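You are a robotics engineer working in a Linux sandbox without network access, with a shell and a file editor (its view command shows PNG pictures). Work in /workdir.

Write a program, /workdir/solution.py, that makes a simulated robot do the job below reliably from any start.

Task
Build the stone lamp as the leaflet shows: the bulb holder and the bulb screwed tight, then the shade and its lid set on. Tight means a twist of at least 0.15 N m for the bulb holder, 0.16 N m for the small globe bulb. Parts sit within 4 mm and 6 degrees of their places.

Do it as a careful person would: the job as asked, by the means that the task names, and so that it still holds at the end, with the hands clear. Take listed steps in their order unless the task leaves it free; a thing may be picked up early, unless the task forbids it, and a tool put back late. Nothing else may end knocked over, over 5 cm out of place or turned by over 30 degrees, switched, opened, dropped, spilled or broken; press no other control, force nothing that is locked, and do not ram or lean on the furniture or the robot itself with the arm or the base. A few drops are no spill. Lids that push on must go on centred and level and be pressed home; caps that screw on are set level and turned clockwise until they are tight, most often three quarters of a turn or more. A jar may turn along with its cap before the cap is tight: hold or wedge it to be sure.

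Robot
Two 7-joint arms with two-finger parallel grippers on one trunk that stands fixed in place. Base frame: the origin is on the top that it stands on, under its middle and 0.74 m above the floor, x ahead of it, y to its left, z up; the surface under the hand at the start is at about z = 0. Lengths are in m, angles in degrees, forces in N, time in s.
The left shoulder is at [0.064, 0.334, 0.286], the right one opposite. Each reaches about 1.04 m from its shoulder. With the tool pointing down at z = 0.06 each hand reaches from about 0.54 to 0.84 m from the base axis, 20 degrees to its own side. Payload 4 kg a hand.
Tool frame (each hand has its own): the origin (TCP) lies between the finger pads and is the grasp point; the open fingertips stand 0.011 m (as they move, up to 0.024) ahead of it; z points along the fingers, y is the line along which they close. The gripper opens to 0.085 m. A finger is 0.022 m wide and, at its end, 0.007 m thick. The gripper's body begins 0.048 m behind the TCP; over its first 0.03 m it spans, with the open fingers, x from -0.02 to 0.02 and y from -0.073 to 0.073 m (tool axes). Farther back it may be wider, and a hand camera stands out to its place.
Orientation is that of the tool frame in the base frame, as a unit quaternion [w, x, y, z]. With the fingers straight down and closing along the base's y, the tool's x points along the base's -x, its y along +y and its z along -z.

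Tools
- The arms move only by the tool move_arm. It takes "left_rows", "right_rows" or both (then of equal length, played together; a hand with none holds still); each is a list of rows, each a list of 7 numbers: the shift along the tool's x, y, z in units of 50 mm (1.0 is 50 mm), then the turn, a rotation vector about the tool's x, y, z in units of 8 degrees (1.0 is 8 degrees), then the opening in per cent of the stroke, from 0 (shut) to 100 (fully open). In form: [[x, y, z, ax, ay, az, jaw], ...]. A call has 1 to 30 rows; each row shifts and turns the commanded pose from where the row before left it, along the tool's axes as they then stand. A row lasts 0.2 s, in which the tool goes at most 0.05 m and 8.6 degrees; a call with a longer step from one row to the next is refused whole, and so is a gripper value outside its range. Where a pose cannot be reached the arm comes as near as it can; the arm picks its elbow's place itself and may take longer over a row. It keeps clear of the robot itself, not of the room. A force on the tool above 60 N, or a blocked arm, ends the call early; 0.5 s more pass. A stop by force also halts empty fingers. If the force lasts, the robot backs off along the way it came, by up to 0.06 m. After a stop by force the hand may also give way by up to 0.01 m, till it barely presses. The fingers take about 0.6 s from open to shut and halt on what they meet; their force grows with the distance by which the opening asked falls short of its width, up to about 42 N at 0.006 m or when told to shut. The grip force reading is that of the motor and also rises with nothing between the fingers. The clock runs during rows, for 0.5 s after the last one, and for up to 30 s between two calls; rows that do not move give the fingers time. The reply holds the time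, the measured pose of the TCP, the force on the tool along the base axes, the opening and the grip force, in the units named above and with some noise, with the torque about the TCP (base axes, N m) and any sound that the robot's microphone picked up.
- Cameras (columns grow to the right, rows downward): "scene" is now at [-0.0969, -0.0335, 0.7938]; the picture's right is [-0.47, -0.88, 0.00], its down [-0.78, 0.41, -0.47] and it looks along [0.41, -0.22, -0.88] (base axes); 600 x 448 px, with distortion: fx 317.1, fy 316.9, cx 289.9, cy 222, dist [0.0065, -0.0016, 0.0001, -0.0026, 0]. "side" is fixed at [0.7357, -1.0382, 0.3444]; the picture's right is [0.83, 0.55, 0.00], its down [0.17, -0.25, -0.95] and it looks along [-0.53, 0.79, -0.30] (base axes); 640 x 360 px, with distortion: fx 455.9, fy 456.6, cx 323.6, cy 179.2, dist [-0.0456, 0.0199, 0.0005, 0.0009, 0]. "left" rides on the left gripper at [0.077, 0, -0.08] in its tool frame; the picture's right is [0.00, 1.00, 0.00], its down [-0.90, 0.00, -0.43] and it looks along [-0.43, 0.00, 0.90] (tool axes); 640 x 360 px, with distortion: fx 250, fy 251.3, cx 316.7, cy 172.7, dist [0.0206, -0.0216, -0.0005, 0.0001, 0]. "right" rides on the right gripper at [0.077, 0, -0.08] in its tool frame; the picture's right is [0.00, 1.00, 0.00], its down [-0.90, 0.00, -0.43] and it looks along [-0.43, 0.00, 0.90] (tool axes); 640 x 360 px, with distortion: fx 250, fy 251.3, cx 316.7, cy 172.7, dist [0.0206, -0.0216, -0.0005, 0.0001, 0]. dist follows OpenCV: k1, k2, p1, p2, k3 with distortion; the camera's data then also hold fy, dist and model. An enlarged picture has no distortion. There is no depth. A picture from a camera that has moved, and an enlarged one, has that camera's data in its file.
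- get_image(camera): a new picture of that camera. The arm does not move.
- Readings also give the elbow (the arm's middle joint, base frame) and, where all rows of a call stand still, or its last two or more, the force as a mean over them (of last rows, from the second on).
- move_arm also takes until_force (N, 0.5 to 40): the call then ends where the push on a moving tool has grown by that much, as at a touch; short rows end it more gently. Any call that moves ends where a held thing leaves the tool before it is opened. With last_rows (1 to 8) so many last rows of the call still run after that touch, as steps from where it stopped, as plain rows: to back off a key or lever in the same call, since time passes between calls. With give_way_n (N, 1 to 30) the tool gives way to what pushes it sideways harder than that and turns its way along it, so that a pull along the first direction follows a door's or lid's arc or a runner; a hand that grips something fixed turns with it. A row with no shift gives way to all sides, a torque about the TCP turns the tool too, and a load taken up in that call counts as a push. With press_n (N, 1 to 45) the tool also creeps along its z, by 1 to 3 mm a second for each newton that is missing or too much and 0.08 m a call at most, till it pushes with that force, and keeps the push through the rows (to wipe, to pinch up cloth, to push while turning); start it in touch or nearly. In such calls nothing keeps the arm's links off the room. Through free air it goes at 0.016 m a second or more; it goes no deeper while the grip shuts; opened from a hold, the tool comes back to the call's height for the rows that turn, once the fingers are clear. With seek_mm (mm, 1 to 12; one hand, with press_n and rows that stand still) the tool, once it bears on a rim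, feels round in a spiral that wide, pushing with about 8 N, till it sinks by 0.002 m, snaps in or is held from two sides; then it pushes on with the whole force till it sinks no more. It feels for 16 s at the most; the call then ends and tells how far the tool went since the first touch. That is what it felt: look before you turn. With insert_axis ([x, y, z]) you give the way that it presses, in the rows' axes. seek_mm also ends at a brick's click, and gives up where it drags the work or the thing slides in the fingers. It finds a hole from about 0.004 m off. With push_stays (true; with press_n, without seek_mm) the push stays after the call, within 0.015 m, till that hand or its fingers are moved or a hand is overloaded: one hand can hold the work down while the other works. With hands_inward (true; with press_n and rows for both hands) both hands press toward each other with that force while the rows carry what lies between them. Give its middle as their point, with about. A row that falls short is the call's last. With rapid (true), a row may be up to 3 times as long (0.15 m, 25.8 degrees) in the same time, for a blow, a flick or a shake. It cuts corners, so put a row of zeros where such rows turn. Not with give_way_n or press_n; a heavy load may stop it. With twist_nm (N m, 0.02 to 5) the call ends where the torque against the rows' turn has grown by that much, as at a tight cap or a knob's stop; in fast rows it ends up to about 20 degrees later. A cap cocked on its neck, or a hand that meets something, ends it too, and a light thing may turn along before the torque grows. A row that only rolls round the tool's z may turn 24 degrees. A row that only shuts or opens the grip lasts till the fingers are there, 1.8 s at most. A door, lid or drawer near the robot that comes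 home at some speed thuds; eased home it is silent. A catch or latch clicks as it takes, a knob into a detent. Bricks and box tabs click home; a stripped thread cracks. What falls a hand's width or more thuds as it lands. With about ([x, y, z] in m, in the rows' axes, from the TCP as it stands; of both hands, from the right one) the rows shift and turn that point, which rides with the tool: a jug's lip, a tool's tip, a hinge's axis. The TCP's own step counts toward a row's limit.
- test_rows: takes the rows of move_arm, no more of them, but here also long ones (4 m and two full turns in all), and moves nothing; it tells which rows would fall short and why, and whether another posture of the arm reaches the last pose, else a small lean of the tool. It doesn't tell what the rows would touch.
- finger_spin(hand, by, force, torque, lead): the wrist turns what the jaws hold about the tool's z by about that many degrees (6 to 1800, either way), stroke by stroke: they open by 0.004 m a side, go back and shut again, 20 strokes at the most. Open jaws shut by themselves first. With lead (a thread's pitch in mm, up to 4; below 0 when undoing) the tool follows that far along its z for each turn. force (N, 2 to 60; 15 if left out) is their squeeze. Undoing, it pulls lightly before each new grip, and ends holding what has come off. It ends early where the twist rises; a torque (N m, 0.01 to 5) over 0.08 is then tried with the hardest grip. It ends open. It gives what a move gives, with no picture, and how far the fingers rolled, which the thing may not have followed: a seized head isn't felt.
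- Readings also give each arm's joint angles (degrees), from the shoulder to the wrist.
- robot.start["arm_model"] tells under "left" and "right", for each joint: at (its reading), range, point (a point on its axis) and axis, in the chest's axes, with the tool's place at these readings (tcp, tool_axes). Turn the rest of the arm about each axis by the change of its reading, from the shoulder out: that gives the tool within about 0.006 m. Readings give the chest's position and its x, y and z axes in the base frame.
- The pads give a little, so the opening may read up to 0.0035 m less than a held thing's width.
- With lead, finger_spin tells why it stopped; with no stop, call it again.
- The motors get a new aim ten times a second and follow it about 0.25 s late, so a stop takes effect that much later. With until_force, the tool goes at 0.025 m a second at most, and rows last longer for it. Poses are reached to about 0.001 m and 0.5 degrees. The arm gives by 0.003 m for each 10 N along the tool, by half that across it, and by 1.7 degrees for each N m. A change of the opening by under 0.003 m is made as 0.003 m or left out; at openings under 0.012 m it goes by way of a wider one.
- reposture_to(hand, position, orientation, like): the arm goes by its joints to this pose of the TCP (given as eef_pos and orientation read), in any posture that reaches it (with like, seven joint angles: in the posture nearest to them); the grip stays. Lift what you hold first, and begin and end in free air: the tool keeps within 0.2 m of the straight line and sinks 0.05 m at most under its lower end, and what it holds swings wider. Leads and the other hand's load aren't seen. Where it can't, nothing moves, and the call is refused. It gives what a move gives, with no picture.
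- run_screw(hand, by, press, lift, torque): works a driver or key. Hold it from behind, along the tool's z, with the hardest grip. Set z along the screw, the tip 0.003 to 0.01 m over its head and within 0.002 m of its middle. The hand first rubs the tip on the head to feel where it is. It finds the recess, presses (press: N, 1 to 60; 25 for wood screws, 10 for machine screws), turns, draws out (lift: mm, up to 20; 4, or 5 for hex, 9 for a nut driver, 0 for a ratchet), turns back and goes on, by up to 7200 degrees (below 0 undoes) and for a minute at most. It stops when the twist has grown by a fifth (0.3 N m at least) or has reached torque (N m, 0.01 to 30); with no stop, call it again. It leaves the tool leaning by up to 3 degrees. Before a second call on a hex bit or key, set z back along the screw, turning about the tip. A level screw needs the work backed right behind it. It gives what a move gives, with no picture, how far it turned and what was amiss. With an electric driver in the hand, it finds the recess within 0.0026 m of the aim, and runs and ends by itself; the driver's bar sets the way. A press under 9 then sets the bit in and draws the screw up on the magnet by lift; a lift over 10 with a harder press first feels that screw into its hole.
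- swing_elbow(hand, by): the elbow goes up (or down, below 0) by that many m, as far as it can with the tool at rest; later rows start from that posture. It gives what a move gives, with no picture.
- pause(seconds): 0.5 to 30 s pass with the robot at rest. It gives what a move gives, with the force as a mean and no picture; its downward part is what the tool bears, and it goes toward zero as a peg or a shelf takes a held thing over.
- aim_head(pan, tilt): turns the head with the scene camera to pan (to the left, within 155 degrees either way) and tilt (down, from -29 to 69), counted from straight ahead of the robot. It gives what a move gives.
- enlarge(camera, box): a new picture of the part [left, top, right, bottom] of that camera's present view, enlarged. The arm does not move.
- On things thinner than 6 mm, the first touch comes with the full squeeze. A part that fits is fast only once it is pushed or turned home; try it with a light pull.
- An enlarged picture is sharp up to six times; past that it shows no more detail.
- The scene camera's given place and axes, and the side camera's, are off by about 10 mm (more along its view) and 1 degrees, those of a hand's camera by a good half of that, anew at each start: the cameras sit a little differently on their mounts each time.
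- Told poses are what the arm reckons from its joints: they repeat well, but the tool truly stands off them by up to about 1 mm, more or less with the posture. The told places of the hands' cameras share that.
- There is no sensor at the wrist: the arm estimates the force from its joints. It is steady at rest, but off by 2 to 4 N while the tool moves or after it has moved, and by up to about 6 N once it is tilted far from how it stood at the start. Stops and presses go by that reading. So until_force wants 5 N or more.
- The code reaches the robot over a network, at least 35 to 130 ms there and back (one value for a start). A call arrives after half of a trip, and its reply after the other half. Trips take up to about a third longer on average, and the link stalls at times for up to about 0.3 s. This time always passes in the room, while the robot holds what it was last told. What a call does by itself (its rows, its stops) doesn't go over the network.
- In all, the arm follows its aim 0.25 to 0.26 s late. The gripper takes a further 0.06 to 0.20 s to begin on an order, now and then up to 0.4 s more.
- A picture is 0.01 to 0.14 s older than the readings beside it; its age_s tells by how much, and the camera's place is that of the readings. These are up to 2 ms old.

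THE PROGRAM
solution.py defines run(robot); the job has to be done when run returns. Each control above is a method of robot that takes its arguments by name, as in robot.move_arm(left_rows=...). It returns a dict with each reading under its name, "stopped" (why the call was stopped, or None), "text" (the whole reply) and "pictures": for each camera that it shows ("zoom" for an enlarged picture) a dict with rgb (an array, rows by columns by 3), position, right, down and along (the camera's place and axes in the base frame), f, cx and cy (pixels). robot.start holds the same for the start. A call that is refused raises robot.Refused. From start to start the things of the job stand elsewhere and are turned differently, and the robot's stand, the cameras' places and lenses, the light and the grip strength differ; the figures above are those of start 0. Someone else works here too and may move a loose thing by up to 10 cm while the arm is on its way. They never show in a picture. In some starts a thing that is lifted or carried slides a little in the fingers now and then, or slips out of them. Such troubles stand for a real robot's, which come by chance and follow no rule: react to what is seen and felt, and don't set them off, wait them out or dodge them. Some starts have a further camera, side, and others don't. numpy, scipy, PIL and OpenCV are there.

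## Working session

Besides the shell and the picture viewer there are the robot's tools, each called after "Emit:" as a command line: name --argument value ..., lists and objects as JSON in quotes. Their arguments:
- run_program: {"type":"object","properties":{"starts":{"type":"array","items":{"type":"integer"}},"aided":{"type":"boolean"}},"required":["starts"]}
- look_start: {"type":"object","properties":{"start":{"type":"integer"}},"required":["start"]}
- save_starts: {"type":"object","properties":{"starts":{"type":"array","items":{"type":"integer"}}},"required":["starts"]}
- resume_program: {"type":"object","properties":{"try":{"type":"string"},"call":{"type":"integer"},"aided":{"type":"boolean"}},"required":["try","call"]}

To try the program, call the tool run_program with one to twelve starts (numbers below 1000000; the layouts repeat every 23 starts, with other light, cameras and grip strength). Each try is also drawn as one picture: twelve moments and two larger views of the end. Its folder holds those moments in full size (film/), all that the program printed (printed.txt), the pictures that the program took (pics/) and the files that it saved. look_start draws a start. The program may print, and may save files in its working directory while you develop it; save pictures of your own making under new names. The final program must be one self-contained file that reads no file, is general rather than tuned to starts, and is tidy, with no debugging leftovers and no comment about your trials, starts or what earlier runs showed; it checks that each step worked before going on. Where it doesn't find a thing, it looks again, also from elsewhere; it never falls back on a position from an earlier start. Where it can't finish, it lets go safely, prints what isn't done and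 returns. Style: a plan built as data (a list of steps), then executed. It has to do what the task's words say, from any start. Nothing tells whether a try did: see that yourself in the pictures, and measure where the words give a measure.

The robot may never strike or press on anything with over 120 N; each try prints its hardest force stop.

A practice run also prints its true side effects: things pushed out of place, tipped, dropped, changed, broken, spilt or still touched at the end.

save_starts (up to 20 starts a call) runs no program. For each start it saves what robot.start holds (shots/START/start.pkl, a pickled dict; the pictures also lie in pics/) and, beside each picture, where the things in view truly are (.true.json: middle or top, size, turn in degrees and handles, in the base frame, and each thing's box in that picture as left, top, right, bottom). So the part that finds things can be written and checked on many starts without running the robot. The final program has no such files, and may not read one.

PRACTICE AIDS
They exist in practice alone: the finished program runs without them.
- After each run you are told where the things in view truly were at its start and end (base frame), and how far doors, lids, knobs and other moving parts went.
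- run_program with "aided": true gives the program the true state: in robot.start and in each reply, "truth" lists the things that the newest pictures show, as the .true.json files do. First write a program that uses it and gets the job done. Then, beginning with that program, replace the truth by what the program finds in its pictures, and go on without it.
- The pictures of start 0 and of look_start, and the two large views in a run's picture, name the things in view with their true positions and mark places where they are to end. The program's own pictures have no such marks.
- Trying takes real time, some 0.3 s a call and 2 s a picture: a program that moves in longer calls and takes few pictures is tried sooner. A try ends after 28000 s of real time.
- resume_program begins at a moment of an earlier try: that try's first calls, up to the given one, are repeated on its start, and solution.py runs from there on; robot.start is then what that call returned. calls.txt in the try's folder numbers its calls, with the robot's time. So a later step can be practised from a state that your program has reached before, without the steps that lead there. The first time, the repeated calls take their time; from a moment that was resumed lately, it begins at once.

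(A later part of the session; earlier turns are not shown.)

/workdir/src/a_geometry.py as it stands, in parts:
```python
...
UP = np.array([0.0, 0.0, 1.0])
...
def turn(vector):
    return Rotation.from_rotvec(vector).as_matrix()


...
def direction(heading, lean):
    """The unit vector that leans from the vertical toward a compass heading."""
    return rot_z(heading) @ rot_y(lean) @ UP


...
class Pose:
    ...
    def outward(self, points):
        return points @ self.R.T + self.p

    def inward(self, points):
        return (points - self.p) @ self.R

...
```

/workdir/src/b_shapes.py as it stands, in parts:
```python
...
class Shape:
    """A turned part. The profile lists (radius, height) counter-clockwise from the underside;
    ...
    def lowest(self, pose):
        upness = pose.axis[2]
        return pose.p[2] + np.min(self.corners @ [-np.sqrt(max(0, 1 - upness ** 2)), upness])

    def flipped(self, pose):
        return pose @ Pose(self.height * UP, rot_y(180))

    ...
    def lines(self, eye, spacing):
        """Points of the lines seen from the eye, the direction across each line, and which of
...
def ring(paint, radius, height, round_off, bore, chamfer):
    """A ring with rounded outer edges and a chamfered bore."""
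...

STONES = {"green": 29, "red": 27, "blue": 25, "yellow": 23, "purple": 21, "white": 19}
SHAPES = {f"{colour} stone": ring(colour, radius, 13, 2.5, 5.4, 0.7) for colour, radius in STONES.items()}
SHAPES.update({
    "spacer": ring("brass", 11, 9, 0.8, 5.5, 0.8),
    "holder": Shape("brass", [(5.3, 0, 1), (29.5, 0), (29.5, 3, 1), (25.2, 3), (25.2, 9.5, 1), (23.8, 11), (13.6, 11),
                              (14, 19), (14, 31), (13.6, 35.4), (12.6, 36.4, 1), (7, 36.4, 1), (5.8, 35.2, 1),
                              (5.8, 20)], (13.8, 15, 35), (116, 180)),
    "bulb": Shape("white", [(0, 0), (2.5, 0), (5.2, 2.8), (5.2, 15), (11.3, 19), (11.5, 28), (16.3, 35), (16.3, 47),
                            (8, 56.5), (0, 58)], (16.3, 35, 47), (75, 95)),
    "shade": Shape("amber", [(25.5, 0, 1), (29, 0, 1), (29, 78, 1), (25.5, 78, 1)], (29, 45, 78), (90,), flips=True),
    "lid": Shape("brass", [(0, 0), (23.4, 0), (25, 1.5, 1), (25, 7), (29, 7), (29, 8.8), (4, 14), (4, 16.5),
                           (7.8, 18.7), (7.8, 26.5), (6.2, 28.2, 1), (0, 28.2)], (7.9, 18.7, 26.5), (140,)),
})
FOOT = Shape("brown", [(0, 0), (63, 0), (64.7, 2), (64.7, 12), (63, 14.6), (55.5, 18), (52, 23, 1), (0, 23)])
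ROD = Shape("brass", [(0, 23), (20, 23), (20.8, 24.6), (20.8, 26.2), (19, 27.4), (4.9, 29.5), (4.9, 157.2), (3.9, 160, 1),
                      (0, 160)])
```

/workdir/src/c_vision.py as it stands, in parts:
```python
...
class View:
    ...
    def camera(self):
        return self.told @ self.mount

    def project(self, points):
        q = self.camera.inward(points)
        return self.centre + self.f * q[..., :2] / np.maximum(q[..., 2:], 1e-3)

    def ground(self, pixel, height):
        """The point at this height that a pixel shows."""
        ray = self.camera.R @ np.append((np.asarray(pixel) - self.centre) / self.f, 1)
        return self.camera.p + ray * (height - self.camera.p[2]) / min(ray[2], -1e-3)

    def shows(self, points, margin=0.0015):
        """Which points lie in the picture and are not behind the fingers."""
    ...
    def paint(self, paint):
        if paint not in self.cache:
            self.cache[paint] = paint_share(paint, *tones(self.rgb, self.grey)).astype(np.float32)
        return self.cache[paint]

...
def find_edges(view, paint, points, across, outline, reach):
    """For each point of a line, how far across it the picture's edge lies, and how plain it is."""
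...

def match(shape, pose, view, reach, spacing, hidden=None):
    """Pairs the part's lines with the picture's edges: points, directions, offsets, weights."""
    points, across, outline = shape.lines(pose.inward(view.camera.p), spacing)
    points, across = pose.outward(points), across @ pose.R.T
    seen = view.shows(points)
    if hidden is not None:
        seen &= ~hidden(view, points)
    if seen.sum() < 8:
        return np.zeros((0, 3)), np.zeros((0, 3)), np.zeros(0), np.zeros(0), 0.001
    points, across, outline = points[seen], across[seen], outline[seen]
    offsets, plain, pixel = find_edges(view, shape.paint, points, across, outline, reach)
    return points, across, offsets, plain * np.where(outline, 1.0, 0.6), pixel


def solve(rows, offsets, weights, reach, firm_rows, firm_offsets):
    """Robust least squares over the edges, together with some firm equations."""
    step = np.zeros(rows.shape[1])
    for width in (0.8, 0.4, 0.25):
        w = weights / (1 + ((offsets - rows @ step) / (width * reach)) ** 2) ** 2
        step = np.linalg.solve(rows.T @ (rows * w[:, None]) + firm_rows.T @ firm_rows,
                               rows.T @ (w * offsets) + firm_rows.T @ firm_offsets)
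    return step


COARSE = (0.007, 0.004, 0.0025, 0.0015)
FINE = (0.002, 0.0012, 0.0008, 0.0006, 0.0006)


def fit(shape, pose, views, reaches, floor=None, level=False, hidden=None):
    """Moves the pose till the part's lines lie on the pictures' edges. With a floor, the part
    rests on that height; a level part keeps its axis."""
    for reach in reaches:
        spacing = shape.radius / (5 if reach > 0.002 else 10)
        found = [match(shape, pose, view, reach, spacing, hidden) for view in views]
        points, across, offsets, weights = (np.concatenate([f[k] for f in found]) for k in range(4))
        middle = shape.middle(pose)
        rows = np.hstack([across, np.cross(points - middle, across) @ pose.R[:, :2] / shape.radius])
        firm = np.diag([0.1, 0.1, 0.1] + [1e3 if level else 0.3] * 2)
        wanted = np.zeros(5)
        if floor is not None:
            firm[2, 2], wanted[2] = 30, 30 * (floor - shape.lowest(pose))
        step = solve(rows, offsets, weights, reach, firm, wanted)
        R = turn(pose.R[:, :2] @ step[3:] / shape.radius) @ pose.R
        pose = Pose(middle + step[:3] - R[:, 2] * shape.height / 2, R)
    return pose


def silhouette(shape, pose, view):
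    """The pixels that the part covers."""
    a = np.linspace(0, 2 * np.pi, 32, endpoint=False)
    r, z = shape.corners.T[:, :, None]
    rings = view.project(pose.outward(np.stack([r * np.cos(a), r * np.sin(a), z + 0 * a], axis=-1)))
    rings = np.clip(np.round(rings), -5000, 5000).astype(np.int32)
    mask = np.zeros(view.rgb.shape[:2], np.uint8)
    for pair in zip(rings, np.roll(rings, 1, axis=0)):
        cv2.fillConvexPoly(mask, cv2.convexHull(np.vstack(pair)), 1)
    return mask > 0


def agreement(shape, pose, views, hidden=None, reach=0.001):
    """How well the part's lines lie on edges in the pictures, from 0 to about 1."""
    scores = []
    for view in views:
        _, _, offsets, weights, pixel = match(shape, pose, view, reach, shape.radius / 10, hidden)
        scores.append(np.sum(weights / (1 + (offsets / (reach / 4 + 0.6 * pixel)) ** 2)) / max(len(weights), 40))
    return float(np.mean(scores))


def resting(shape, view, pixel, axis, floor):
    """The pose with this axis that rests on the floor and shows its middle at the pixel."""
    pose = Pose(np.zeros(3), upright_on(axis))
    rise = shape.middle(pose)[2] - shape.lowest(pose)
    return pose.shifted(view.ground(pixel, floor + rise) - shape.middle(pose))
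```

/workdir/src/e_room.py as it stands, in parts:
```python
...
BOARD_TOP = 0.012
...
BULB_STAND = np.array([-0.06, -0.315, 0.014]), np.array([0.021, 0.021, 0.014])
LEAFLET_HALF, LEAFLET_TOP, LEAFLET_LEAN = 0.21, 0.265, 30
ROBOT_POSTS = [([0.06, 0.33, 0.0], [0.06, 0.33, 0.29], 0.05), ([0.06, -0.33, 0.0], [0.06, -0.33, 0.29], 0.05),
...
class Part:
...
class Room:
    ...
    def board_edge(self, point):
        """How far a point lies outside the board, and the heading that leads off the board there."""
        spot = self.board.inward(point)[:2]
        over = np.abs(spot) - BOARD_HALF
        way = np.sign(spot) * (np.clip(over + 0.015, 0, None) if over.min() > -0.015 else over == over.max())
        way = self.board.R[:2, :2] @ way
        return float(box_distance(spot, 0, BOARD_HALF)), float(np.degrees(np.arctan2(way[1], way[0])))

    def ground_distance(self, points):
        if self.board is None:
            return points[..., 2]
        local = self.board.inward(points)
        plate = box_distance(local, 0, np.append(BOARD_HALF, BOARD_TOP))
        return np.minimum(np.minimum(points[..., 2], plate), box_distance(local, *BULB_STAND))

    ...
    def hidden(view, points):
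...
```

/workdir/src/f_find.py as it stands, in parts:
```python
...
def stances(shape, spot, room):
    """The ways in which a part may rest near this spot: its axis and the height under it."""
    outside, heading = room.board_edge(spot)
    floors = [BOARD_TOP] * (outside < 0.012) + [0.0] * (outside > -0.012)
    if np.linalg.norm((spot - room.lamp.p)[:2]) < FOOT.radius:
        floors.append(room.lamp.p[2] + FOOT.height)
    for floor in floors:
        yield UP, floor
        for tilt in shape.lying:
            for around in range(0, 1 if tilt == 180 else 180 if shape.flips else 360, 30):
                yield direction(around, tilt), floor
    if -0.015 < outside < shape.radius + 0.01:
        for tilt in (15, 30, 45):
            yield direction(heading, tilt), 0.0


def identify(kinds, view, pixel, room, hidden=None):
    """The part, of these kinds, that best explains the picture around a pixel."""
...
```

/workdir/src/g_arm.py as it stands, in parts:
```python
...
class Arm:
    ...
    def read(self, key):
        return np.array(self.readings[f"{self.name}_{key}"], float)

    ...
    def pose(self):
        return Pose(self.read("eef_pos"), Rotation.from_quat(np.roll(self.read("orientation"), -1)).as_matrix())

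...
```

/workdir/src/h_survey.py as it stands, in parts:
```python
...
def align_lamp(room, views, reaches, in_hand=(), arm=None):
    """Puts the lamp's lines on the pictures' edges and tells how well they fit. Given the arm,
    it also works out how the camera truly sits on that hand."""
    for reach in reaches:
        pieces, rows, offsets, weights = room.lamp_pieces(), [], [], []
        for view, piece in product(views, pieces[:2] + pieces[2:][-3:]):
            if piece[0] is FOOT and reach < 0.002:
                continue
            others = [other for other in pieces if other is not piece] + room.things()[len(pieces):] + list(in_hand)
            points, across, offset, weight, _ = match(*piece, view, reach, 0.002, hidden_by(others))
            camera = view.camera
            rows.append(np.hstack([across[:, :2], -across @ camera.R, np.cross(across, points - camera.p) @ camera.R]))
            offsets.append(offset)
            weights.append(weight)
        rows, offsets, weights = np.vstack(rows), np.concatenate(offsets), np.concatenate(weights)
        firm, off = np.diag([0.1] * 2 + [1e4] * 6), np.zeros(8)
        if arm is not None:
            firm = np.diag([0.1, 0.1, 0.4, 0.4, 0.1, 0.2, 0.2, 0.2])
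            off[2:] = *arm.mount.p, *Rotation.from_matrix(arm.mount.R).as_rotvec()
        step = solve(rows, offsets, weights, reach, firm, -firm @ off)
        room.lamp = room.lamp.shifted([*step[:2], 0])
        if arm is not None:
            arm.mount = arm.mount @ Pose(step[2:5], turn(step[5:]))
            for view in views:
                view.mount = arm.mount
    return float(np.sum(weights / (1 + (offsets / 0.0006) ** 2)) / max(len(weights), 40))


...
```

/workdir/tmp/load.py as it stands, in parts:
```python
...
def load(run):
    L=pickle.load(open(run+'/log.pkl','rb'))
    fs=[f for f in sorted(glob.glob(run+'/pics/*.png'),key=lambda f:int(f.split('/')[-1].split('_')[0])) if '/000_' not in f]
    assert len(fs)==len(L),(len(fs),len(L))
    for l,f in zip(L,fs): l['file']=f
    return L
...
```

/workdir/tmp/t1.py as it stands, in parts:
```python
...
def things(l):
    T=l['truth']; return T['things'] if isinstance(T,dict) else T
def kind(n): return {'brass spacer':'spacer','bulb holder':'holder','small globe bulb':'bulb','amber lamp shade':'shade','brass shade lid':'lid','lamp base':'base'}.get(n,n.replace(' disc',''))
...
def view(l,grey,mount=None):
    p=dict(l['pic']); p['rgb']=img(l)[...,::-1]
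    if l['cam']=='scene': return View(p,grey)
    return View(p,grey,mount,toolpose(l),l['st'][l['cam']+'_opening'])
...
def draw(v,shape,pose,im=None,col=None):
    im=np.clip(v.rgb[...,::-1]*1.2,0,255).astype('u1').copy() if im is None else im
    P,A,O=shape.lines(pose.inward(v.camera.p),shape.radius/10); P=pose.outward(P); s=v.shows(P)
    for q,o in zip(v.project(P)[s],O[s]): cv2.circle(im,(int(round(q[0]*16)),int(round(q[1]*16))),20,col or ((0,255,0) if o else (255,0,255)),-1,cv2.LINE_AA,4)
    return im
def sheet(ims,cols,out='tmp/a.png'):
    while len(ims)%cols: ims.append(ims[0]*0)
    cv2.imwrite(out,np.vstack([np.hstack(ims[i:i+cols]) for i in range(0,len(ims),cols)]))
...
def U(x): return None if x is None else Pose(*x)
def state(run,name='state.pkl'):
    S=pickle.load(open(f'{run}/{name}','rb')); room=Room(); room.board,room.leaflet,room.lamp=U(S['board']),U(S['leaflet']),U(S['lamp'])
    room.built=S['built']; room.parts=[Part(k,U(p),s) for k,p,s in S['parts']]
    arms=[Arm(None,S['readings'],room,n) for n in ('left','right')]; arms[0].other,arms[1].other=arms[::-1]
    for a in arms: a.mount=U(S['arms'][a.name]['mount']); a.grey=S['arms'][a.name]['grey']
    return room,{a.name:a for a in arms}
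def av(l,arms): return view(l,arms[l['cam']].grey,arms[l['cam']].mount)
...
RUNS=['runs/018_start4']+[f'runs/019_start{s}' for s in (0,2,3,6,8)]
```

```bash
cd /workdir && python3 - <<'E'
s=open('src/b_shapes.py').read()
old=s[s.index('STONES = {'):]
new='''STONES = {"green": 29, "red": 27, "blue": 25, "yellow": 23, "purple": 21, "white": 19}
SHAPES = {f"{colour} stone": ring(colour, radius, 13, 2.5, 5.4, 0.6) for colour, radius in STONES.items()}
SHAPES.update({
    "spacer": ring("brass", 10.9, 8.9, 1.1, 5.5, 0.7),
    "holder": Shape("brass", [(5.3, 0, 1), (29.2, 0), (29.2, 3, 1), (24.8, 3), (24.8, 9.2, 1), (23.5, 10.8), (13.4, 11),
                              (13.8, 19), (13.8, 31), (13.4, 35.1), (12.4, 36.2, 1), (7, 36.2, 1), (6.0, 35.1, 1),
                              (6.0, 20)], (13.8, 15, 35), (116, 180)),
    "bulb": Shape("white", [(0, 0), (2.5, 0), (5.4, 2.8), (5.4, 15, 1), (11.6, 19, 1), (11.9, 28, 1), (16.5, 35.5, 1),
                            (16.5, 47.4, 1), (8.3, 56.3), (0, 58)], (16.4, 35.5, 47.4), (75, 95)),
    "shade": Shape("amber", [(25.5, 0, 1), (28.8, 0, 1), (28.8, 78, 1), (25.5, 78, 1)], (29, 45, 78), (90,), flips=True),
    "lid": Shape("brass", [(0, 0), (23.4, 0), (25, 1.5, 1), (25, 7), (28.8, 7), (28.8, 8.8), (4, 14), (4, 16.3),
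                           (7.8, 18.4), (7.8, 26.2), (6.2, 27.9, 1), (0, 27.9)], (7.9, 18.4, 26.2), (140,)),
})
FOOT = Shape("brown", [(0, 0), (63, 0), (64.7, 2), (64.7, 12), (63, 14.6), (55.5, 18), (52, 23, 1), (0, 23)])
ROD = Shape("brass", [(0, 23), (20, 23), (21, 24.6), (21, 26.2), (19, 27.4), (4.9, 29.5), (4.9, 157.2), (3.9, 160, 1),
                      (0, 160)])


'''
open('src/b_shapes.py','w').write(s.replace(old,new))
E
python3 tmp/t11.py spacer,holder,bulb,lid,shade 36 | cut -c1-420 | tail -50
```

```text
start4 spacer 3 tilt 0 0.0 [ 0.1  0.5 -1. ] single ['0.6/2', '0.7/2', '0.8/0'] [0.49, 0.43, 0.48]
start4 spacer 2 tilt 48 48.7 [-0.   0.7  0. ] single ['0.4/0', '1.2/0'] [0.55, 0.38]
start4 shade 3 tilt 17 17.5 [ 0.3  0.4 -0.1] single ['0.0/0', '0.5/0', '0.1/0'] [0.45, 0.32, 0.47]
start4 lid 3 tilt 22 21.5 [ 0.4  0.6 -1.3] single ['0.3/0', '0.3/0', '0.9/1'] [0.57, 0.56, 0.33]
start4 holder 3 tilt 0 0.0 [-0.6  0.7 -0.5] single ['0.7/0', '2.7/0', '0.4/1'] [0.37, 0.33, 0.32]
start4 bulb 3 tilt 0 0.0 [-0.   0.1  1.1] single ['1.1/3', '1.4/2', '2.4/1'] [0.88, 0.34, 0.38]
start0 spacer 3 tilt 0 0.0 [ 0.5  0.3 -1.5] single ['0.9/1', '0.7/0', '1.1/1'] [0.54, 0.34, 0.35]
start0 shade 3 tilt 0 0.0 [ 0.2  0.5 -0.2] single ['0.4/0', '0.7/0', '0.4/0'] [0.44, 0.25, 0.4]
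start0 lid 3 tilt 0 0.0 [ 0.2  0.5 -0.3] single ['0.4/2', '0.2/0', '0.9/0'] [0.57, 0.51, 0.31]
start0 holder 3 tilt 0 0.0 [0.4 0.4 0.1] single ['0.4/0', '1.3/0', '0.5/1'] [0.39, 0.25, 0.36]
start0 bulb 3 tilt 75 75.6 [-0.4 -1.1  0.3] single ['1.0/1', '0.6/1', '0.9/1'] [0.31, 0.28, 0.31]
start2 spacer 3 tilt 0 0.0 [ 0.1 -0.4 -0.4] single ['0.2/2', '0.5/2', '1.7/0'] [0.57, 0.44, 0.49]
start2 shade 3 tilt 0 0.0 [ 0.4 -0.7  0.3] single ['0.1/0', '0.7/0', '1.5/0'] [0.65, 0.46, 0.37]
start2 lid 3 tilt 0 0.0 [ 0.1 -0.3  0. ] single ['0.3/1', '1.2/1', '1.0/0'] [0.46, 0.44, 0.45]
start2 holder 3 tilt 0 0.0 [ 0.4 -0.4  0.2] single ['0.0/0', '0.0/0', '0.9/1'] [0.37, 0.38, 0.36]
start2 bulb 3 tilt 98 99.3 [1.1 1.1 0. ] single ['2.2/4', '1.1/1', '1.6/5'] [0.28, 0.35, 0.28]
start3 holder 3 tilt 0 0.0 [ 0.9  0.6 -0.1] single ['0.5/0', '0.7/0', '0.4/1'] [0.44, 0.43, 0.42]
start3 spacer 3 tilt 0 0.0 [-0.1 -0.2 -0.9] single ['1.3/1', '0.2/2', '0.9/1'] [0.26, 0.43, 0.44]
start3 spacer 2 tilt 43 43.7 [-0.5 -0.  -0.9] single ['1.2/1', '1.2/0'] [0.55, 0.5]
start3 shade 3 tilt 0 0.0 [-0.3 -0.3 -0.3] single ['0.4/0', '0.1/0', '0.5/0'] [0.32, 0.4, 0.37]
start3 lid 2 tilt 17 15.4 [-0.6 -0.2 -0.5] single ['1.2/2', '1.1/1'] [0.5, 0.34]
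start3 bulb 3 tilt 75 76.3 [ 0.2 -1.   0.5] single ['0.8/1', '2.1/1', '1.0/0'] [0.3, 0.36, 0.36]
start6 spacer 3 tilt 0 0.0 [-0.2  0.5 -0.6] single ['0.3/0', '0.5/1', '0.2/1'] [0.54, 0.42, 0.4]
start6 spacer 2 tilt 90 90.7 [-0.7  0.4 -1.1] single ['2.1/1', '3.0/2'] [0.53, 0.47]
start6 shade 3 tilt 14 14.2 [-0.2  0.7 -0.2] single ['0.2/0', '0.6/0', '0.5/0'] [0.43, 0.42, 0.43]
start6 lid 3 tilt 0 0.0 [-0.2  0.6 -0.4] single ['0.4/2', '0.7/1', '0.3/1'] [0.47, 0.55, 0.37]
start6 holder 3 tilt 0 0.0 [-0.1  0.8  0.1] single ['0.3/0', '0.3/0', '2.2/2'] [0.4, 0.4, 0.31]
start6 bulb 3 tilt 75 77.1 [-0.1  1.9  0.9] single ['0.3/2', '2.4/0', '2.6/2'] [0.33, 0.27, 0.37]
start8 spacer 3 tilt 0 0.0 [-0.6  0.1 -0.5] single ['0.2/1', '0.5/0', '0.7/1'] [0.58, 0.49, 0.49]
start8 lid 3 tilt 0 0.0 [-0.8  0.1 -0.4] single ['0.8/1', '0.3/0', '0.5/0'] [0.44, 0.57, 0.52]
start8 holder 3 tilt 0 0.0 [-0.9  0.2 -0.1] single ['0.4/0', '0.7/0', '0.7/0'] [0.43, 0.38, 0.36]
start8 bulb 3 tilt 75 75.8 [-1.8  1.9 -0.1] single ['0.6/1', '2.3/2', '0.1/1'] [0.38, 0.31, 0.41]
spacer (9.8-0.0,0.0+0.0)n38q0.66 (10.3-0.1,0.1-0.1)n171q0.78 (10.8+0.0,0.5-0.0)n367q0.56 (10.9-0.2,1.1-0.3)n321q0.54 (10.9+0.0,7.8-0.1)n811q0.72 (10.8+0.0,8.3-0.1)n371q0.68 (10.3-0.1,8.8+0.1)n235q0.63 (9.8-0.0,8.9+0.0)n48q0.74 (6.2-0.0,8.9+0.2)n1149q0.42 (5.5-0.1,8.2+0.0)n903q0.56 (5.5+0.0,0.7-0.1)n387q0.68 (6.2+0.1,0.0-0.0)n105q0.63
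shade (25.5-0.0,0.0+0.0)n412q0.49 (28.8-0.0,0.0-0.1)n871q0.56 (28.8-0.0,78.0+0.0)n1748q0.63 (25.5-0.0,78.0-0.0)n1154q0.46
lid (23.4-0.1,0.0+0.3)n33q0.68 (25.0-0.1,1.5+0.1)n155q0.75 (28.8-0.1,7.0-0.1)n473q0.67 (28.8+0.0,8.8-0.1)n960q0.68 (7.8-0.0,18.4-0.2)n190q0.39 (7.8-0.0,26.2-0.2)n247q0.41 (6.2+0.0,27.9-0.2)n311q0.38
holder (5.3-0.0,0.0-0.0)n89q0.28 (29.2-0.2,0.0+0.3)n453q0.73 (29.2+0.1,3.0-0.2)n1343q0.62 (24.8-0.0,3.0-0.0)n23q0.39 (24.8-0.0,9.2-0.2)n1131q0.38 (23.5-0.2,10.8-0.2)n35q0.57 (13.4-0.1,11.0+0.0)n35q0.37 (13.8+0.3,19.0+0.0)n105q0.40 (13.8-0.1,31.0-0.0)n323q0.43 (13.4-0.1,35.1+0.1)n200q0.62 (12.4+0.3,36.2-0.2)n665q0.43 (7.0-0.0,36.2+0.0)n377q0.44 (6.0+0.1,35.1-0.2)n297q0.39
bulb (2.5-0.1,0.0-0.0)n102q0.38 (5.4-0.0,2.8-0.1)n275q0.40 (5.4+0.1,15.0+0.1)n339q0.44 (11.6+0.3,19.0+0.2)n714q0.56 (11.9+0.5,28.0+0.4)n627q0.32 (16.5+0.0,35.5+0.0)n1011q0.45 (16.5+0.0,47.4+0.3)n1271q0.51 (8.3+0.4,56.3-0.5)n395q0.82 (0.0-0.0,58.0-0.2)n41q0.74
```

```bash
cd /workdir && python3 tmp/t11.py bulb 18 | tail -1 | cut -c1-100
```

```text
bulb (2.5-0.1,0.0+0.0)n102q0.38 (5.4-0.0,2.8-0.1)n275q0.41 (5.4+0.1,15.0+0.1)n339q0.44 (11.6+0.3,19.
```

View /workdir/tmp/a.png

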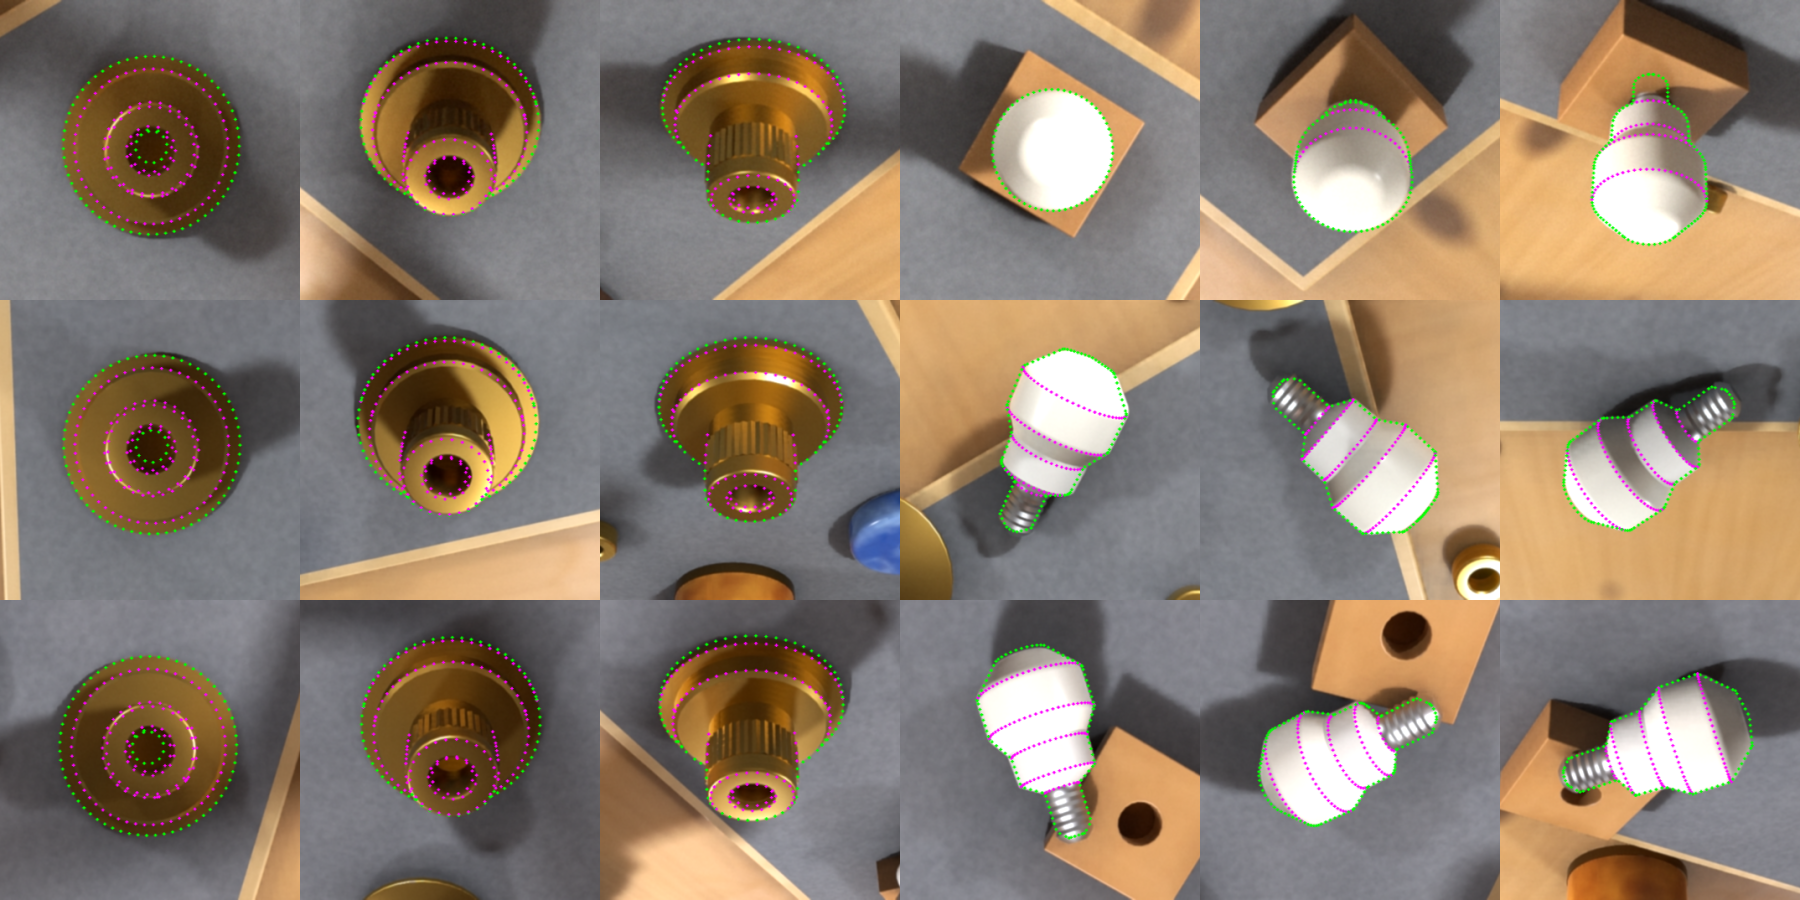

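```bash
cd /workdir && python3 - <<'E'
s=open('src/b_shapes.py').read()
s=s.replace('''(5.4, 15, 1), (11.6, 19, 1), (11.9, 28, 1), (16.5, 35.5, 1),
                            (16.5, 47.4, 1), (8.3, 56.3), (0, 58)], (16.4, 35.5, 47.4), (75, 95))''','''(5.4, 15, 1), (12, 19.2, 1), (12.4, 28.4, 1), (16.5, 35.5, 1),
                            (16.5, 47.6, 1), (8.7, 55.9), (0, 57.9)], (16.5, 35.5, 47.6), (75, 95))''')
open('src/b_shapes.py','w').write(s)
s=open('src/f_find.py').read()
s=s.replace('''    for floor in floors:
        yield UP, floor''','''    if np.linalg.norm(room.board.inward(spot)[:2] - BULB_STAND[0][:2]) < 0.04:
        yield UP, 0.015
    for floor in floors:
        yield UP, floor''')
open('src/f_find.py','w').write(s)
E
cat > tmp/t13.py <<'E'
exec(open('tmp/t1.py').read())
M=pickle.load(open('tmp/mounts.pkl','rb'))
FAM={'brass':['spacer','holder','lid','yellow stone'],'white':['white stone','bulb']}
FAM['yellow']=FAM['brass']
ims=[]; want=sys.argv[1].split(',')
for run in RUNS:
    L=load(run); room,arms=state(run)
    for h,a in arms.items(): a.mount=U(M[run,h])
    out=[]
    for l in L:
        if not l['tag'].startswith('far') or not any(w in l['tag'] for w in want): continue
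        v=av(l,arms); T=[t for t in things(l) if t['name']==l['tag'][4:]]
        if not T: continue
        t=min(T,key=lambda t:np.linalg.norm(v.project(np.array(t['centre']))-[320,180])); k=kind(t['name'])
        c=v.project(np.array(t['centre'])+np.random.RandomState(1).randn(3)*.002)
        t0=time.time(); res=[identify([q],v,c,room) for q in FAM.get(SHAPES[k].paint,[k])]; res.sort(key=lambda p:-p.score); p=res[0]
        e=np.linalg.norm(p.middle-t['centre'])*1000; dt=abs(p.pose.tilt-min(t['tilt'],180-t['tilt'] if SHAPES[k].flips else 999))
        bad=p.kind!=k or dt>5 or e>4
        out.append(f"{k[:6]}{t['tilt']or''}:"+('' if p.kind==k else p.kind[:3])+'/'.join(f'{r.score:.2f}'[1:] for r in res[:2])+f" e{e:.0f} t{dt:.0f} {time.time()-t0:.0f}s"+(' BAD' if bad else ''))
        if bad:
            im=draw(v,p.shape,p.pose); u=int(np.clip(c[0]-150,0,340)); ims.append(im[30:330,u:u+300])
    print(run[-6:],' | '.join(out))
if ims: sheet(ims,6)
E
python3 tmp/t13.py a,e,o
```

```text
start4 green :.54 e2 t4 0s | red st:.54 e1 t2 0s | blue s:.51 e1 t3 0s | yellow:.52/.24 e2 t5 0s BAD | purple:.55 e0 t1 0s | white :.50/.38 e0 t1 0s | spacer:.40/.10 e1 t4 0s | spacer:.45/.10 e2 t4 0s | spacer:.40/.11 e1 t4 0s | spacer:.47/.15 e13 t4 1s BAD | spacer48:.45/.19 e1 t2 1s | shade17:.48 e1 t0 0s | lid22:.58/.36 e1 t1 0s | holder:lid.40/.35 e5 t1 0s BAD | bulb:.44/.24 e1 t2 0s
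start0 green :.59 e2 t5 0s | red st:.60 e1 t3 0s | yellow:.54/.25 e1 t3 0s | purple:.65 e1 t1 0s | white 25:.59/.27 e1 t0 1s | spacer:.45/.09 e2 t11 0s BAD | spacer:.44/.08 e2 t3 0s | blue s:.52 e3 t3 0s | spacer:.51/.10 e10 t13 1s BAD | spacer:.42/.08 e2 t2 0s | spacer:.50/.10 e1 t4 0s | shade:.36 e2 t0 0s | lid:.58/.44 e2 t0 1s | holder:lid.44/.40 e6 t1 0s BAD | bulb75:.38/.27 e1 t1 1s
start2 green :.50 e2 t4 0s | red st14:.54 e2 t1 0s | blue s:.51 e1 t3 0s | yellow:.49/.19 e3 t8 0s BAD | purple:.57 e1 t3 0s | spacer:.41/.08 e1 t4 0s | white 28:.59/.23 e3 t1 0s | spacer:.43/.09 e1 t7 0s BAD | spacer:.41/.09 e2 t3 0s | spacer:.45/.08 e1 t5 0s | spacer:.44/.09 e1 t3 0s | spacer:.44/.08 e2 t3 0s | shade:.42 e1 t0 0s | lid:.54/.34 e1 t1 0s | holder:lid.41/.36 e6 t1 0s BAD | bulb98:.36/.25 e2 t2 0s
start3 green :.59 e2 t4 0s | red st18:.55 e1 t1 0s | blue s:.59 e2 t2 0s | yellow:.59/.31 e1 t2 0s | purple:.61 e1 t1 0s | white :.58/.38 e2 t2 0s | holder:lid.57/.45 e5 t1 0s BAD | spacer:.41/.10 e1 t7 1s BAD | spacer:.44/.10 e1 t4 0s | spacer:.43/.10 e1 t3 0s | spacer43:.53/.12 e1 t2 0s | spacer:.42/.11 e1 t4 0s | shade:.51 e0 t0 0s | lid17:.51/.32 e1 t1 0s | bulb75:.40/.20 e3 t1 0s
start6 green :.56 e3 t6 0s BAD | red st:.55 e2 t2 0s | blue s:.50 e2 t3 0s | yellow23:.56/.28 e2 t1 1s | purple:.55 e2 t3 0s | white 32:.64/.26 e2 t1 1s | spacer:.34/.09 e0 t4 0s | spacer:.48/.12 e13 t3 1s BAD | spacer:.44/.10 e0 t4 0s | spacer:.41/.09 e1 t5 0s | spacer90:.46/.17 e1 t0 0s | shade14:.45 e0 t0 0s | lid:.47/.36 e0 t1 0s | holder:lid.39/.34 e5 t1 0s BAD | bulb75:.32/.16 e2 t0 1s
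start8 green :.57 e2 t3 0s | red st14:.52 e0 t2 0s | blue s:.53 e1 t2 0s | yellow17:.67/.26 e0 t3 0s | purple:.64 e1 t3 0s | white :.63/.48 e1 t0 0s | spacer:.44/.10 e0 t3 0s | spacer:.51/.10 e0 t3 0s | spacer:.50/.10 e0 t3 0s | spacer:.54/.11 e1 t3 0s | spacer:.48/.13 e0 t4 0s | shade:.58 e0 t0 0s | lid:.55/.30 e0 t0 0s | holder:lid.44/.39 e5 t2 0s BAD | bulb75:.36/.26 e2 t1 1s
```

```bash
cd /workdir && cat > src/f_find.py <<'E'
# ----------------------------------------------------------------------------- telling parts apart

LOOKALIKES = (("spacer", "holder", "lid", "yellow stone"), ("white stone", "bulb"))
PLAIN_ENOUGH = 0.2


def merit(shape, pose, view, hidden=None):
    """How well a part explains a picture: its lines lie on edges and its paint fills it."""
    covered = silhouette(shape, pose, view)
    if covered.sum() < 50:
        return 0.0
    filled = float(view.paint(shape.paint)[covered].mean())
    return agreement(shape, pose, view, hidden) * (0.2 + 0.8 * min(filled / 0.7, 1))


def stances(shape, spot, room):
    """The ways in which a part may rest near this spot: its axis and the height under it."""
    outside, heading = room.board_edge(spot)
    floors = [BOARD_TOP] * (outside < 0.015) + [0.0] * (outside > -0.015)
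    if np.linalg.norm((spot - room.lamp.p)[:2]) < FOOT.radius:
        floors.append(room.lamp.p[2] + FOOT.height)
    if shape is SHAPES["bulb"] and np.linalg.norm(room.board.inward(spot)[:2] - BULB_STAND[0][:2]) < 0.04:
        yield UP, BULB_IN_STAND
    for floor in floors:
        yield UP, floor
        for tilt in shape.lying:
            for around in range(0, 1 if tilt == 180 else 180 if shape.flips else 360, 30):
                yield direction(around, tilt), floor
    if -0.02 < outside < shape.radius + 0.015:
        for tilt in (15, 30, 45):
            yield direction(heading, tilt), 0.0


def can_rest(shape, pose, floor, room):
    """Whether the part neither hangs beside the board nor sinks into it."""
    if floor > 0:
        return room.board_edge(shape.middle(pose))[0] < 0.004
    gap = room.ground_distance(pose.outward(shape.skin)[pose.outward(shape.skin)[:, 2] > 0.0045]).min()
    return gap > -0.004


def identify(kinds, view, pixel, room, hidden=None):
    """The part, of these kinds, that best explains the picture around a pixel."""
    trials = []
    for kind in kinds:
        shape = SHAPES[kind]
        reaches = [shape.size * share for share in (0.2, 0.12, 0.07, 0.04)]
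        rough = []
        for axis, floor in stances(shape, view.ground(pixel, 0.02), room):
            pose = fit(shape, resting(shape, view, pixel, axis, floor), view, reaches, floor, axis is UP, hidden)
            rough.append((axis is not UP, -agreement(shape, pose, view, hidden, 0.002), pose, floor))
        rough.sort(key=lambda trial: trial[:2])
        for leans, _, pose, floor in rough[:5]:
            pose = fit(shape, pose, view, FINE, floor, not leans, hidden)
            if shape.flips and pose.tilt > 90:
                pose = shape.flipped(pose)
            doubt = (0.9 if leans and pose.tilt < 10 else 1) * (1 if can_rest(shape, pose, floor, room) else 0.7)
            trials.append(Part(kind, pose, doubt * merit(shape, pose, view, hidden)))
    return max(trials, key=lambda part: part.score)


E
python3 - <<'E'
s=open('/workdir/src/c_vision.py').read()
a=s.index('def match('); b=s.index('def solve(')
s=s[:a]+'''def match(shape, pose, view, reach, spacing, hidden=None):
    """Pairs the part's lines with the picture's edges: points, directions, offsets, weights,
    which of the points are outline, and the size of a pixel."""
    points, across, outline = shape.lines(pose.inward(view.camera.p), spacing)
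    points, across = pose.outward(points), across @ pose.R.T
    seen = view.shows(points)
    if hidden is not None:
        seen &= ~hidden(view, points)
    if seen.sum() < 8:
        return np.zeros((0, 3)), np.zeros((0, 3)), np.zeros(0), np.zeros(0), np.zeros(0, bool), 0.001
    points, across, outline = points[seen], across[seen], outline[seen]
    offsets, plain, pixel = find_edges(view, shape.paint, points, across, outline, reach)
    return points, across, offsets, plain * np.where(outline, 1.0, 0.6), outline, pixel


'''+s[b:]
a=s.index('def fit('); b=s.index('def silhouette(')
s=s[:a]+'''def fit(shape, pose, view, reaches, floor=None, level=False, hidden=None):
    """Moves the pose till the part's lines lie on the picture's edges. With a floor, the part
    rests on that height; a level part keeps its axis."""
    for reach in reaches:
        points, across, offsets, weights, *_ = match(shape, pose, view, reach,
                                                     shape.radius / (5 if reach > 0.002 else 10), hidden)
        middle = shape.middle(pose)
        rows = np.hstack([across, np.cross(points - middle, across) @ pose.R[:, :2] / shape.radius])
        firm = np.diag([0.1, 0.1, 0.1] + [1e3 if level else 0.3] * 2)
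        wanted = np.zeros(5)
        if floor is not None:
            firm[2, 2], wanted[2] = 30, 30 * (floor - shape.lowest(pose))
        step = solve(rows, offsets, weights, reach, firm, wanted)
        R = turn(pose.R[:, :2] @ step[3:] / shape.radius) @ pose.R
        pose = Pose(middle + step[:3] - R[:, 2] * shape.height / 2, R)
    return pose


'''+s[b:]
a=s.index('def agreement('); b=s.index('def resting(')
s=s[:a]+'''def agreement(shape, pose, view, hidden=None, reach=0.001):
    """How much of the part's lines lies on edges in the picture, as a share of its outline."""
    _, _, offsets, weights, outline, pixel = match(shape, pose, view, reach, shape.radius / 10, hidden)
    found = weights / (1 + (offsets / (reach / 4 + 0.6 * pixel)) ** 2)
    return float(np.sum(found - BASE) / max(outline.sum(), 50))


'''+s[b:]
s=s.replace('COARSE =','BASE = 0.15\nCOARSE =')
open('/workdir/src/c_vision.py','w').write(s)
s=open('/workdir/src/e_room.py').read()
s=s.replace("LEAFLET_HALF,","BULB_IN_STAND = 0.0155\nLEAFLET_HALF,",1)
open('/workdir/src/e_room.py','w').write(s)
s=open('/workdir/src/h_survey.py').read()
s=s.replace("points, across, offset, weight, _ = match","points, across, offset, weight, *_ = match")
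open('/workdir/src/h_survey.py','w').write(s)
E
sed -i 's/for leans, _, pose, floor in rough\[:5\]/for leans, _, pose, floor in rough[:6]/' src/f_find.py
sed -i "s/f'{r.score:.2f}'\[1:\]/f'{r.score*100:.0f}'/; s/ {time.time()-t0:.0f}s\"/\"/" tmp/t13.py; python3 tmp/t13.py a,e,o
```

```text
start4 green :52 e1 t0 | red st:50 e1 t0 | blue s:34 e1 t0 | yellow:45/14 e2 t5 BAD | purple:51 e1 t0 | white :45/30 e1 t0 | spacer:34/2 e1 t0 | spacer:41/1 e2 t0 | spacer:35/3 e1 t0 | spacer:42/5 e1 t0 | spacer48:52/9 e1 t2 | shade17:46 e1 t0 | lid22:66/36 e1 t1 | holder:57/36 e2 t0 | bulb:45/10 e1 t0
start0 green :53 e1 t0 | red st:46 e1 t0 | yellow:49/15 e1 t0 | purple:63 e1 t0 | white 25:63/19 e1 t0 | spacer:40/1 e1 t0 | spacer:40/0 e2 t0 | blue s:36 e2 t0 | spacer:46/2 e1 t0 | spacer:40/0 e2 t0 | spacer:50/1 e1 t0 | shade:33 e2 t0 | lid:67/48 e2 t0 | holder:73/42 e2 t0 | bulb75:50/14 e1 t1
start2 green :44 e2 t0 | red st14:53 e2 t1 | blue s:38 e2 t0 | yellow:38/6 e2 t0 | purple:54 e1 t0 | spacer:36/-0 e7 t64 BAD | white 28:63/13 e3 t1 | spacer:41/1 e1 t0 | spacer:39/0 e1 t0 | spacer:43/-0 e1 t0 | spacer:42/1 e1 t0 | spacer:42/1 e1 t0 | shade:43 e1 t0 | lid:63/32 e1 t0 | holder:62/38 e1 t0 | bulb98:42/14 e2 t2
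start3 green :57 e2 t0 | red st18:54 e1 t1 | blue s:57 e1 t0 | yellow:57/16 e1 t0 | purple:58 e1 t0 | white :58/35 e2 t0 | holder:105/60 e1 t0 | spacer:40/2 e1 t0 | spacer:40/1 e1 t4 | spacer:40/2 e1 t0 | spacer43:62/2 e1 t2 | spacer:37/3 e1 t0 | shade:54 e0 t0 | lid17:52/24 e1 t1 | bulb75:43/7 e3 t1
start6 green :42 e2 t0 | red st:46 e2 t0 | blue s:35 e1 t0 | yellow23:58/13 e2 t1 | purple:51 e2 t0 | white 32:71/17 e2 t1 | spacer:28/1 e1 t0 | spacer:39/4 e1 t0 | spacer:42/2 e1 t0 | spacer:35/1 e1 t0 | spacer90:51/6 e1 t0 | shade14:51 e0 t0 | lid:49/43 e0 t0 | holder:55/36 e0 t0 | bulb75:32/5 e2 t0
start8 green :51 e1 t0 | red st14:51 e0 t2 | blue s:45 e1 t0 | yellow17:72/16 e0 t3 | purple:64 e1 t0 | white :70/45 e1 t0 | spacer:43/1 e1 t0 | spacer:51/3 e1 t0 | spacer:51/1 e1 t0 | spacer:57/2 e1 t0 | spacer:48/5 e1 t0 | shade:60 e0 t0 | lid:62/44 e0 t0 | holder:72/37 e1 t0 | bulb75:45/14 e2 t1
```

```bash
cd /workdir && python3 - <<'E'
s=open('src/c_vision.py').read()
a=s.index('BASE = 0.15'); b=s.index('def silhouette(')
s=s[:a]+'''COARSE = (0.007, 0.004, 0.0025, 0.0015)
FINE = (0.002, 0.0012, 0.0008, 0.0006, 0.0006)
LEVEL = np.eye(3)[:2]
CHANCE_EDGE = 0.15


def fit(shape, pose, view, reaches, floor=None, square_to=(), hidden=None):
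    """Moves the pose till the part's lines lie on the picture's edges. With a floor, the part
    rests on that height. Its axis stays at right angles to the given directions."""
    for reach in reaches:
        spacing = shape.radius / (5 if reach > 0.002 else 10)
        points, across, offsets, weights, *_ = match(shape, pose, view, reach, spacing, hidden)
        middle, hinges = shape.middle(pose), pose.R[:, :2] / shape.radius
        rows = np.hstack([across, np.cross(points - middle, across) @ hinges])
        firm, wanted = list(np.diag([0.1, 0.1, 0.1, 0.3, 0.3])), [0.0] * 5
        for way in square_to:
            firm.append([0, 0, 0, *np.cross(pose.axis, way) @ hinges])
            wanted.append(-pose.axis @ way)
        if floor is not None:
            firm.append([0, 0, 30, 0, 0])
            wanted.append(30 * (floor - shape.lowest(pose)))
        step = solve(rows, offsets, weights, reach, np.array(firm), np.array(wanted))
        R = turn(hinges @ step[3:]) @ pose.R
        pose = Pose(middle + step[:3] - R[:, 2] * shape.height / 2, R)
    return pose


'''+s[b:]
s=s.replace('found - BASE','found - CHANCE_EDGE')
open('src/c_vision.py','w').write(s)
E
cat > src/f_find.py <<'E'
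# ----------------------------------------------------------------------------- telling parts apart

LOOKALIKES = (("spacer", "holder", "lid", "yellow stone"), ("white stone", "bulb"))
PLAIN_ENOUGH = 0.2


def merit(shape, pose, view, hidden=None):
    """How well a part explains a picture: its lines lie on edges and its paint fills it."""
    return agreement(shape, pose, view, hidden) * (0.2 + 0.8 * min(painted(shape, pose, view) / 0.7, 1))


def painted(shape, pose, view):
    """The share of the part's place in the picture that has its paint."""
    covered = silhouette(shape, pose, view)
    return float(view.paint(shape.paint)[covered].mean()) if covered.sum() > 20 else 0.0


def stances(shape, spot, room):
    """The ways in which a part may rest near this spot: its axis and the height under it."""
    outside, heading = room.board_edge(spot)
    floors = [BOARD_TOP] * (outside < 0.015) + [0.0] * (outside > -0.015)
    if np.linalg.norm((spot - room.lamp.p)[:2]) < FOOT.radius:
        floors.append(room.lamp.p[2] + FOOT.height)
    if shape is SHAPES["bulb"] and np.linalg.norm(room.board.inward(spot)[:2] - BULB_STAND[0][:2]) < 0.04:
        yield UP, BULB_IN_STAND
    for floor in floors:
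        yield UP, floor
        for tilt in shape.lying:
            for around in range(0, 1 if tilt == 180 else 180 if shape.flips else 360, 30):
                yield direction(around, tilt), floor
    if -0.02 < outside < shape.radius + 0.015:
        for tilt in (15, 30, 45):
            yield direction(heading, tilt), 0.0


def likelihood(shape, pose, floor, room):
    """How believable it is that a part stays as it is: standing, lying, or propped on the board's edge."""
    skin = pose.outward(shape.skin)
    gap = room.ground_distance(skin[skin[:, 2] > 0.0045]).min()
    if floor == 0 and gap < -0.004 or floor > 0 and room.board_edge(shape.middle(pose))[0] > 0.004:
        return 0.6
    if pose.tilt < 1:
        return 1.0
    propped = floor == 0 and gap < 0.003 and pose.tilt > 10
    return 0.9 if propped or any(abs(pose.tilt - tilt) < 12 for tilt in shape.lying) else 0.7


def identify(kinds, view, pixel, room, hidden=None):
    """The part, of these kinds, that best explains the picture around a pixel."""
    trials = []
    for kind in kinds:
        shape = SHAPES[kind]
        reaches = [shape.size * share for share in (0.2, 0.12, 0.07, 0.04)]
        rough = []
        for axis, floor in stances(shape, view.ground(pixel, 0.02), room):
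            square_to = LEVEL if axis is UP else ()
            pose = fit(shape, resting(shape, view, pixel, axis, floor), view, reaches, floor, square_to, hidden)
            rough.append((axis is not UP, -agreement(shape, pose, view, hidden, 0.002), pose, floor, square_to))
        for _, _, pose, floor, square_to in sorted(rough, key=lambda trial: trial[:2])[:6]:
            pose = fit(shape, pose, view, FINE, floor, square_to, hidden)
            if shape.flips and pose.tilt > 90:
                pose = shape.flipped(pose)
            trials.append(Part(kind, pose, likelihood(shape, pose, floor, room) * merit(shape, pose, view, hidden)))
    return max(trials, key=lambda part: part.score)


E
python3 tmp/t13.py a,e,o | tr '|' '\n' | grep -E "BAD|lid|holder|bulb" | tr '\n' '|'; cat tmp/x4.py | head -40; sed -n 1,200p tmp/xlib.py | grep -n -A14 "def tighten\|def insert"
```

```text
 lid22:59/25 e1 t1 | holder:57/36 e2 t0 | bulb:45/7 e1 t0| lid:67/47 e2 t0 | holder:74/43 e2 t0 | bulb75:45/10 e1 t1| lid:63/32 e1 t0 | holder:62/38 e1 t0 | bulb98:38/13 e2 t2| holder:105/60 e1 t0 | lid17:47/19 e1 t1 | bulb75:39/6 e3 t1| lid:49/43 e0 t0 | holder:56/36 e0 t0 | bulb75:29/4 e2 t0| lid:62/43 e0 t0 | holder:72/37 e1 t0 | bulb75:40/10 e2 t1|def run(robot):
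    x=X(robot); rod=np.array([.245,.285,.172]); H='right'; D=downward(60)
    for h in SIDE: x.line(h,Pose(np.array([*x.pose(h).p[:2],.36]),x.pose(h).R))
    x.jump('left',P(.38,.56,.38,downward(0)))
    def see(tag,dz=.02,k=4): x.shot('scene',tag=tag); x.zoom_at('right',rod+[0,0,dz],3,tag); x.tell('holder','base','globe')
    def carry(xy,z,w,base,top,R=D):
        g=P(*xy,z,R); x.jump(H,Pose(np.array([*xy,.3]),R)); x.grip(H,w); x.line(H,g.raised(.02)); x.line(H,g,step=.01); x.grip(H,0); x.rep(H,'grip')
        o=P(*rod[:2],top+z-base,R)
        x.line(H,Pose(np.array([*xy,o.p[2]+.03]),R),o.raised(.03),o.raised(.006)); x.line(H,o.raised(.005)); x.still(); see('above')
        x.line(H,o.raised(-.03),step=.003,until_force=6); x.rep(H,'down'); see('down')
    def spin(lead,n):
        for i in range(n):
            r=x.upd(robot.finger_spin(hand=H,by=720,force=20,torque=.25,lead=lead),True); x.rep(H,'spin'); see('spin')
            if r['stopped']: break
    carry((.211,.089),.012+.0125+fingertip(.028),.05,.012,.172)
    spin(1,3)
    x.line(H,x.pose(H).raised(.08))
    carry((.22,-.065),.015+.041+.008,.055,.015,.2005)
    spin(2.5,3)
    x.save()
```

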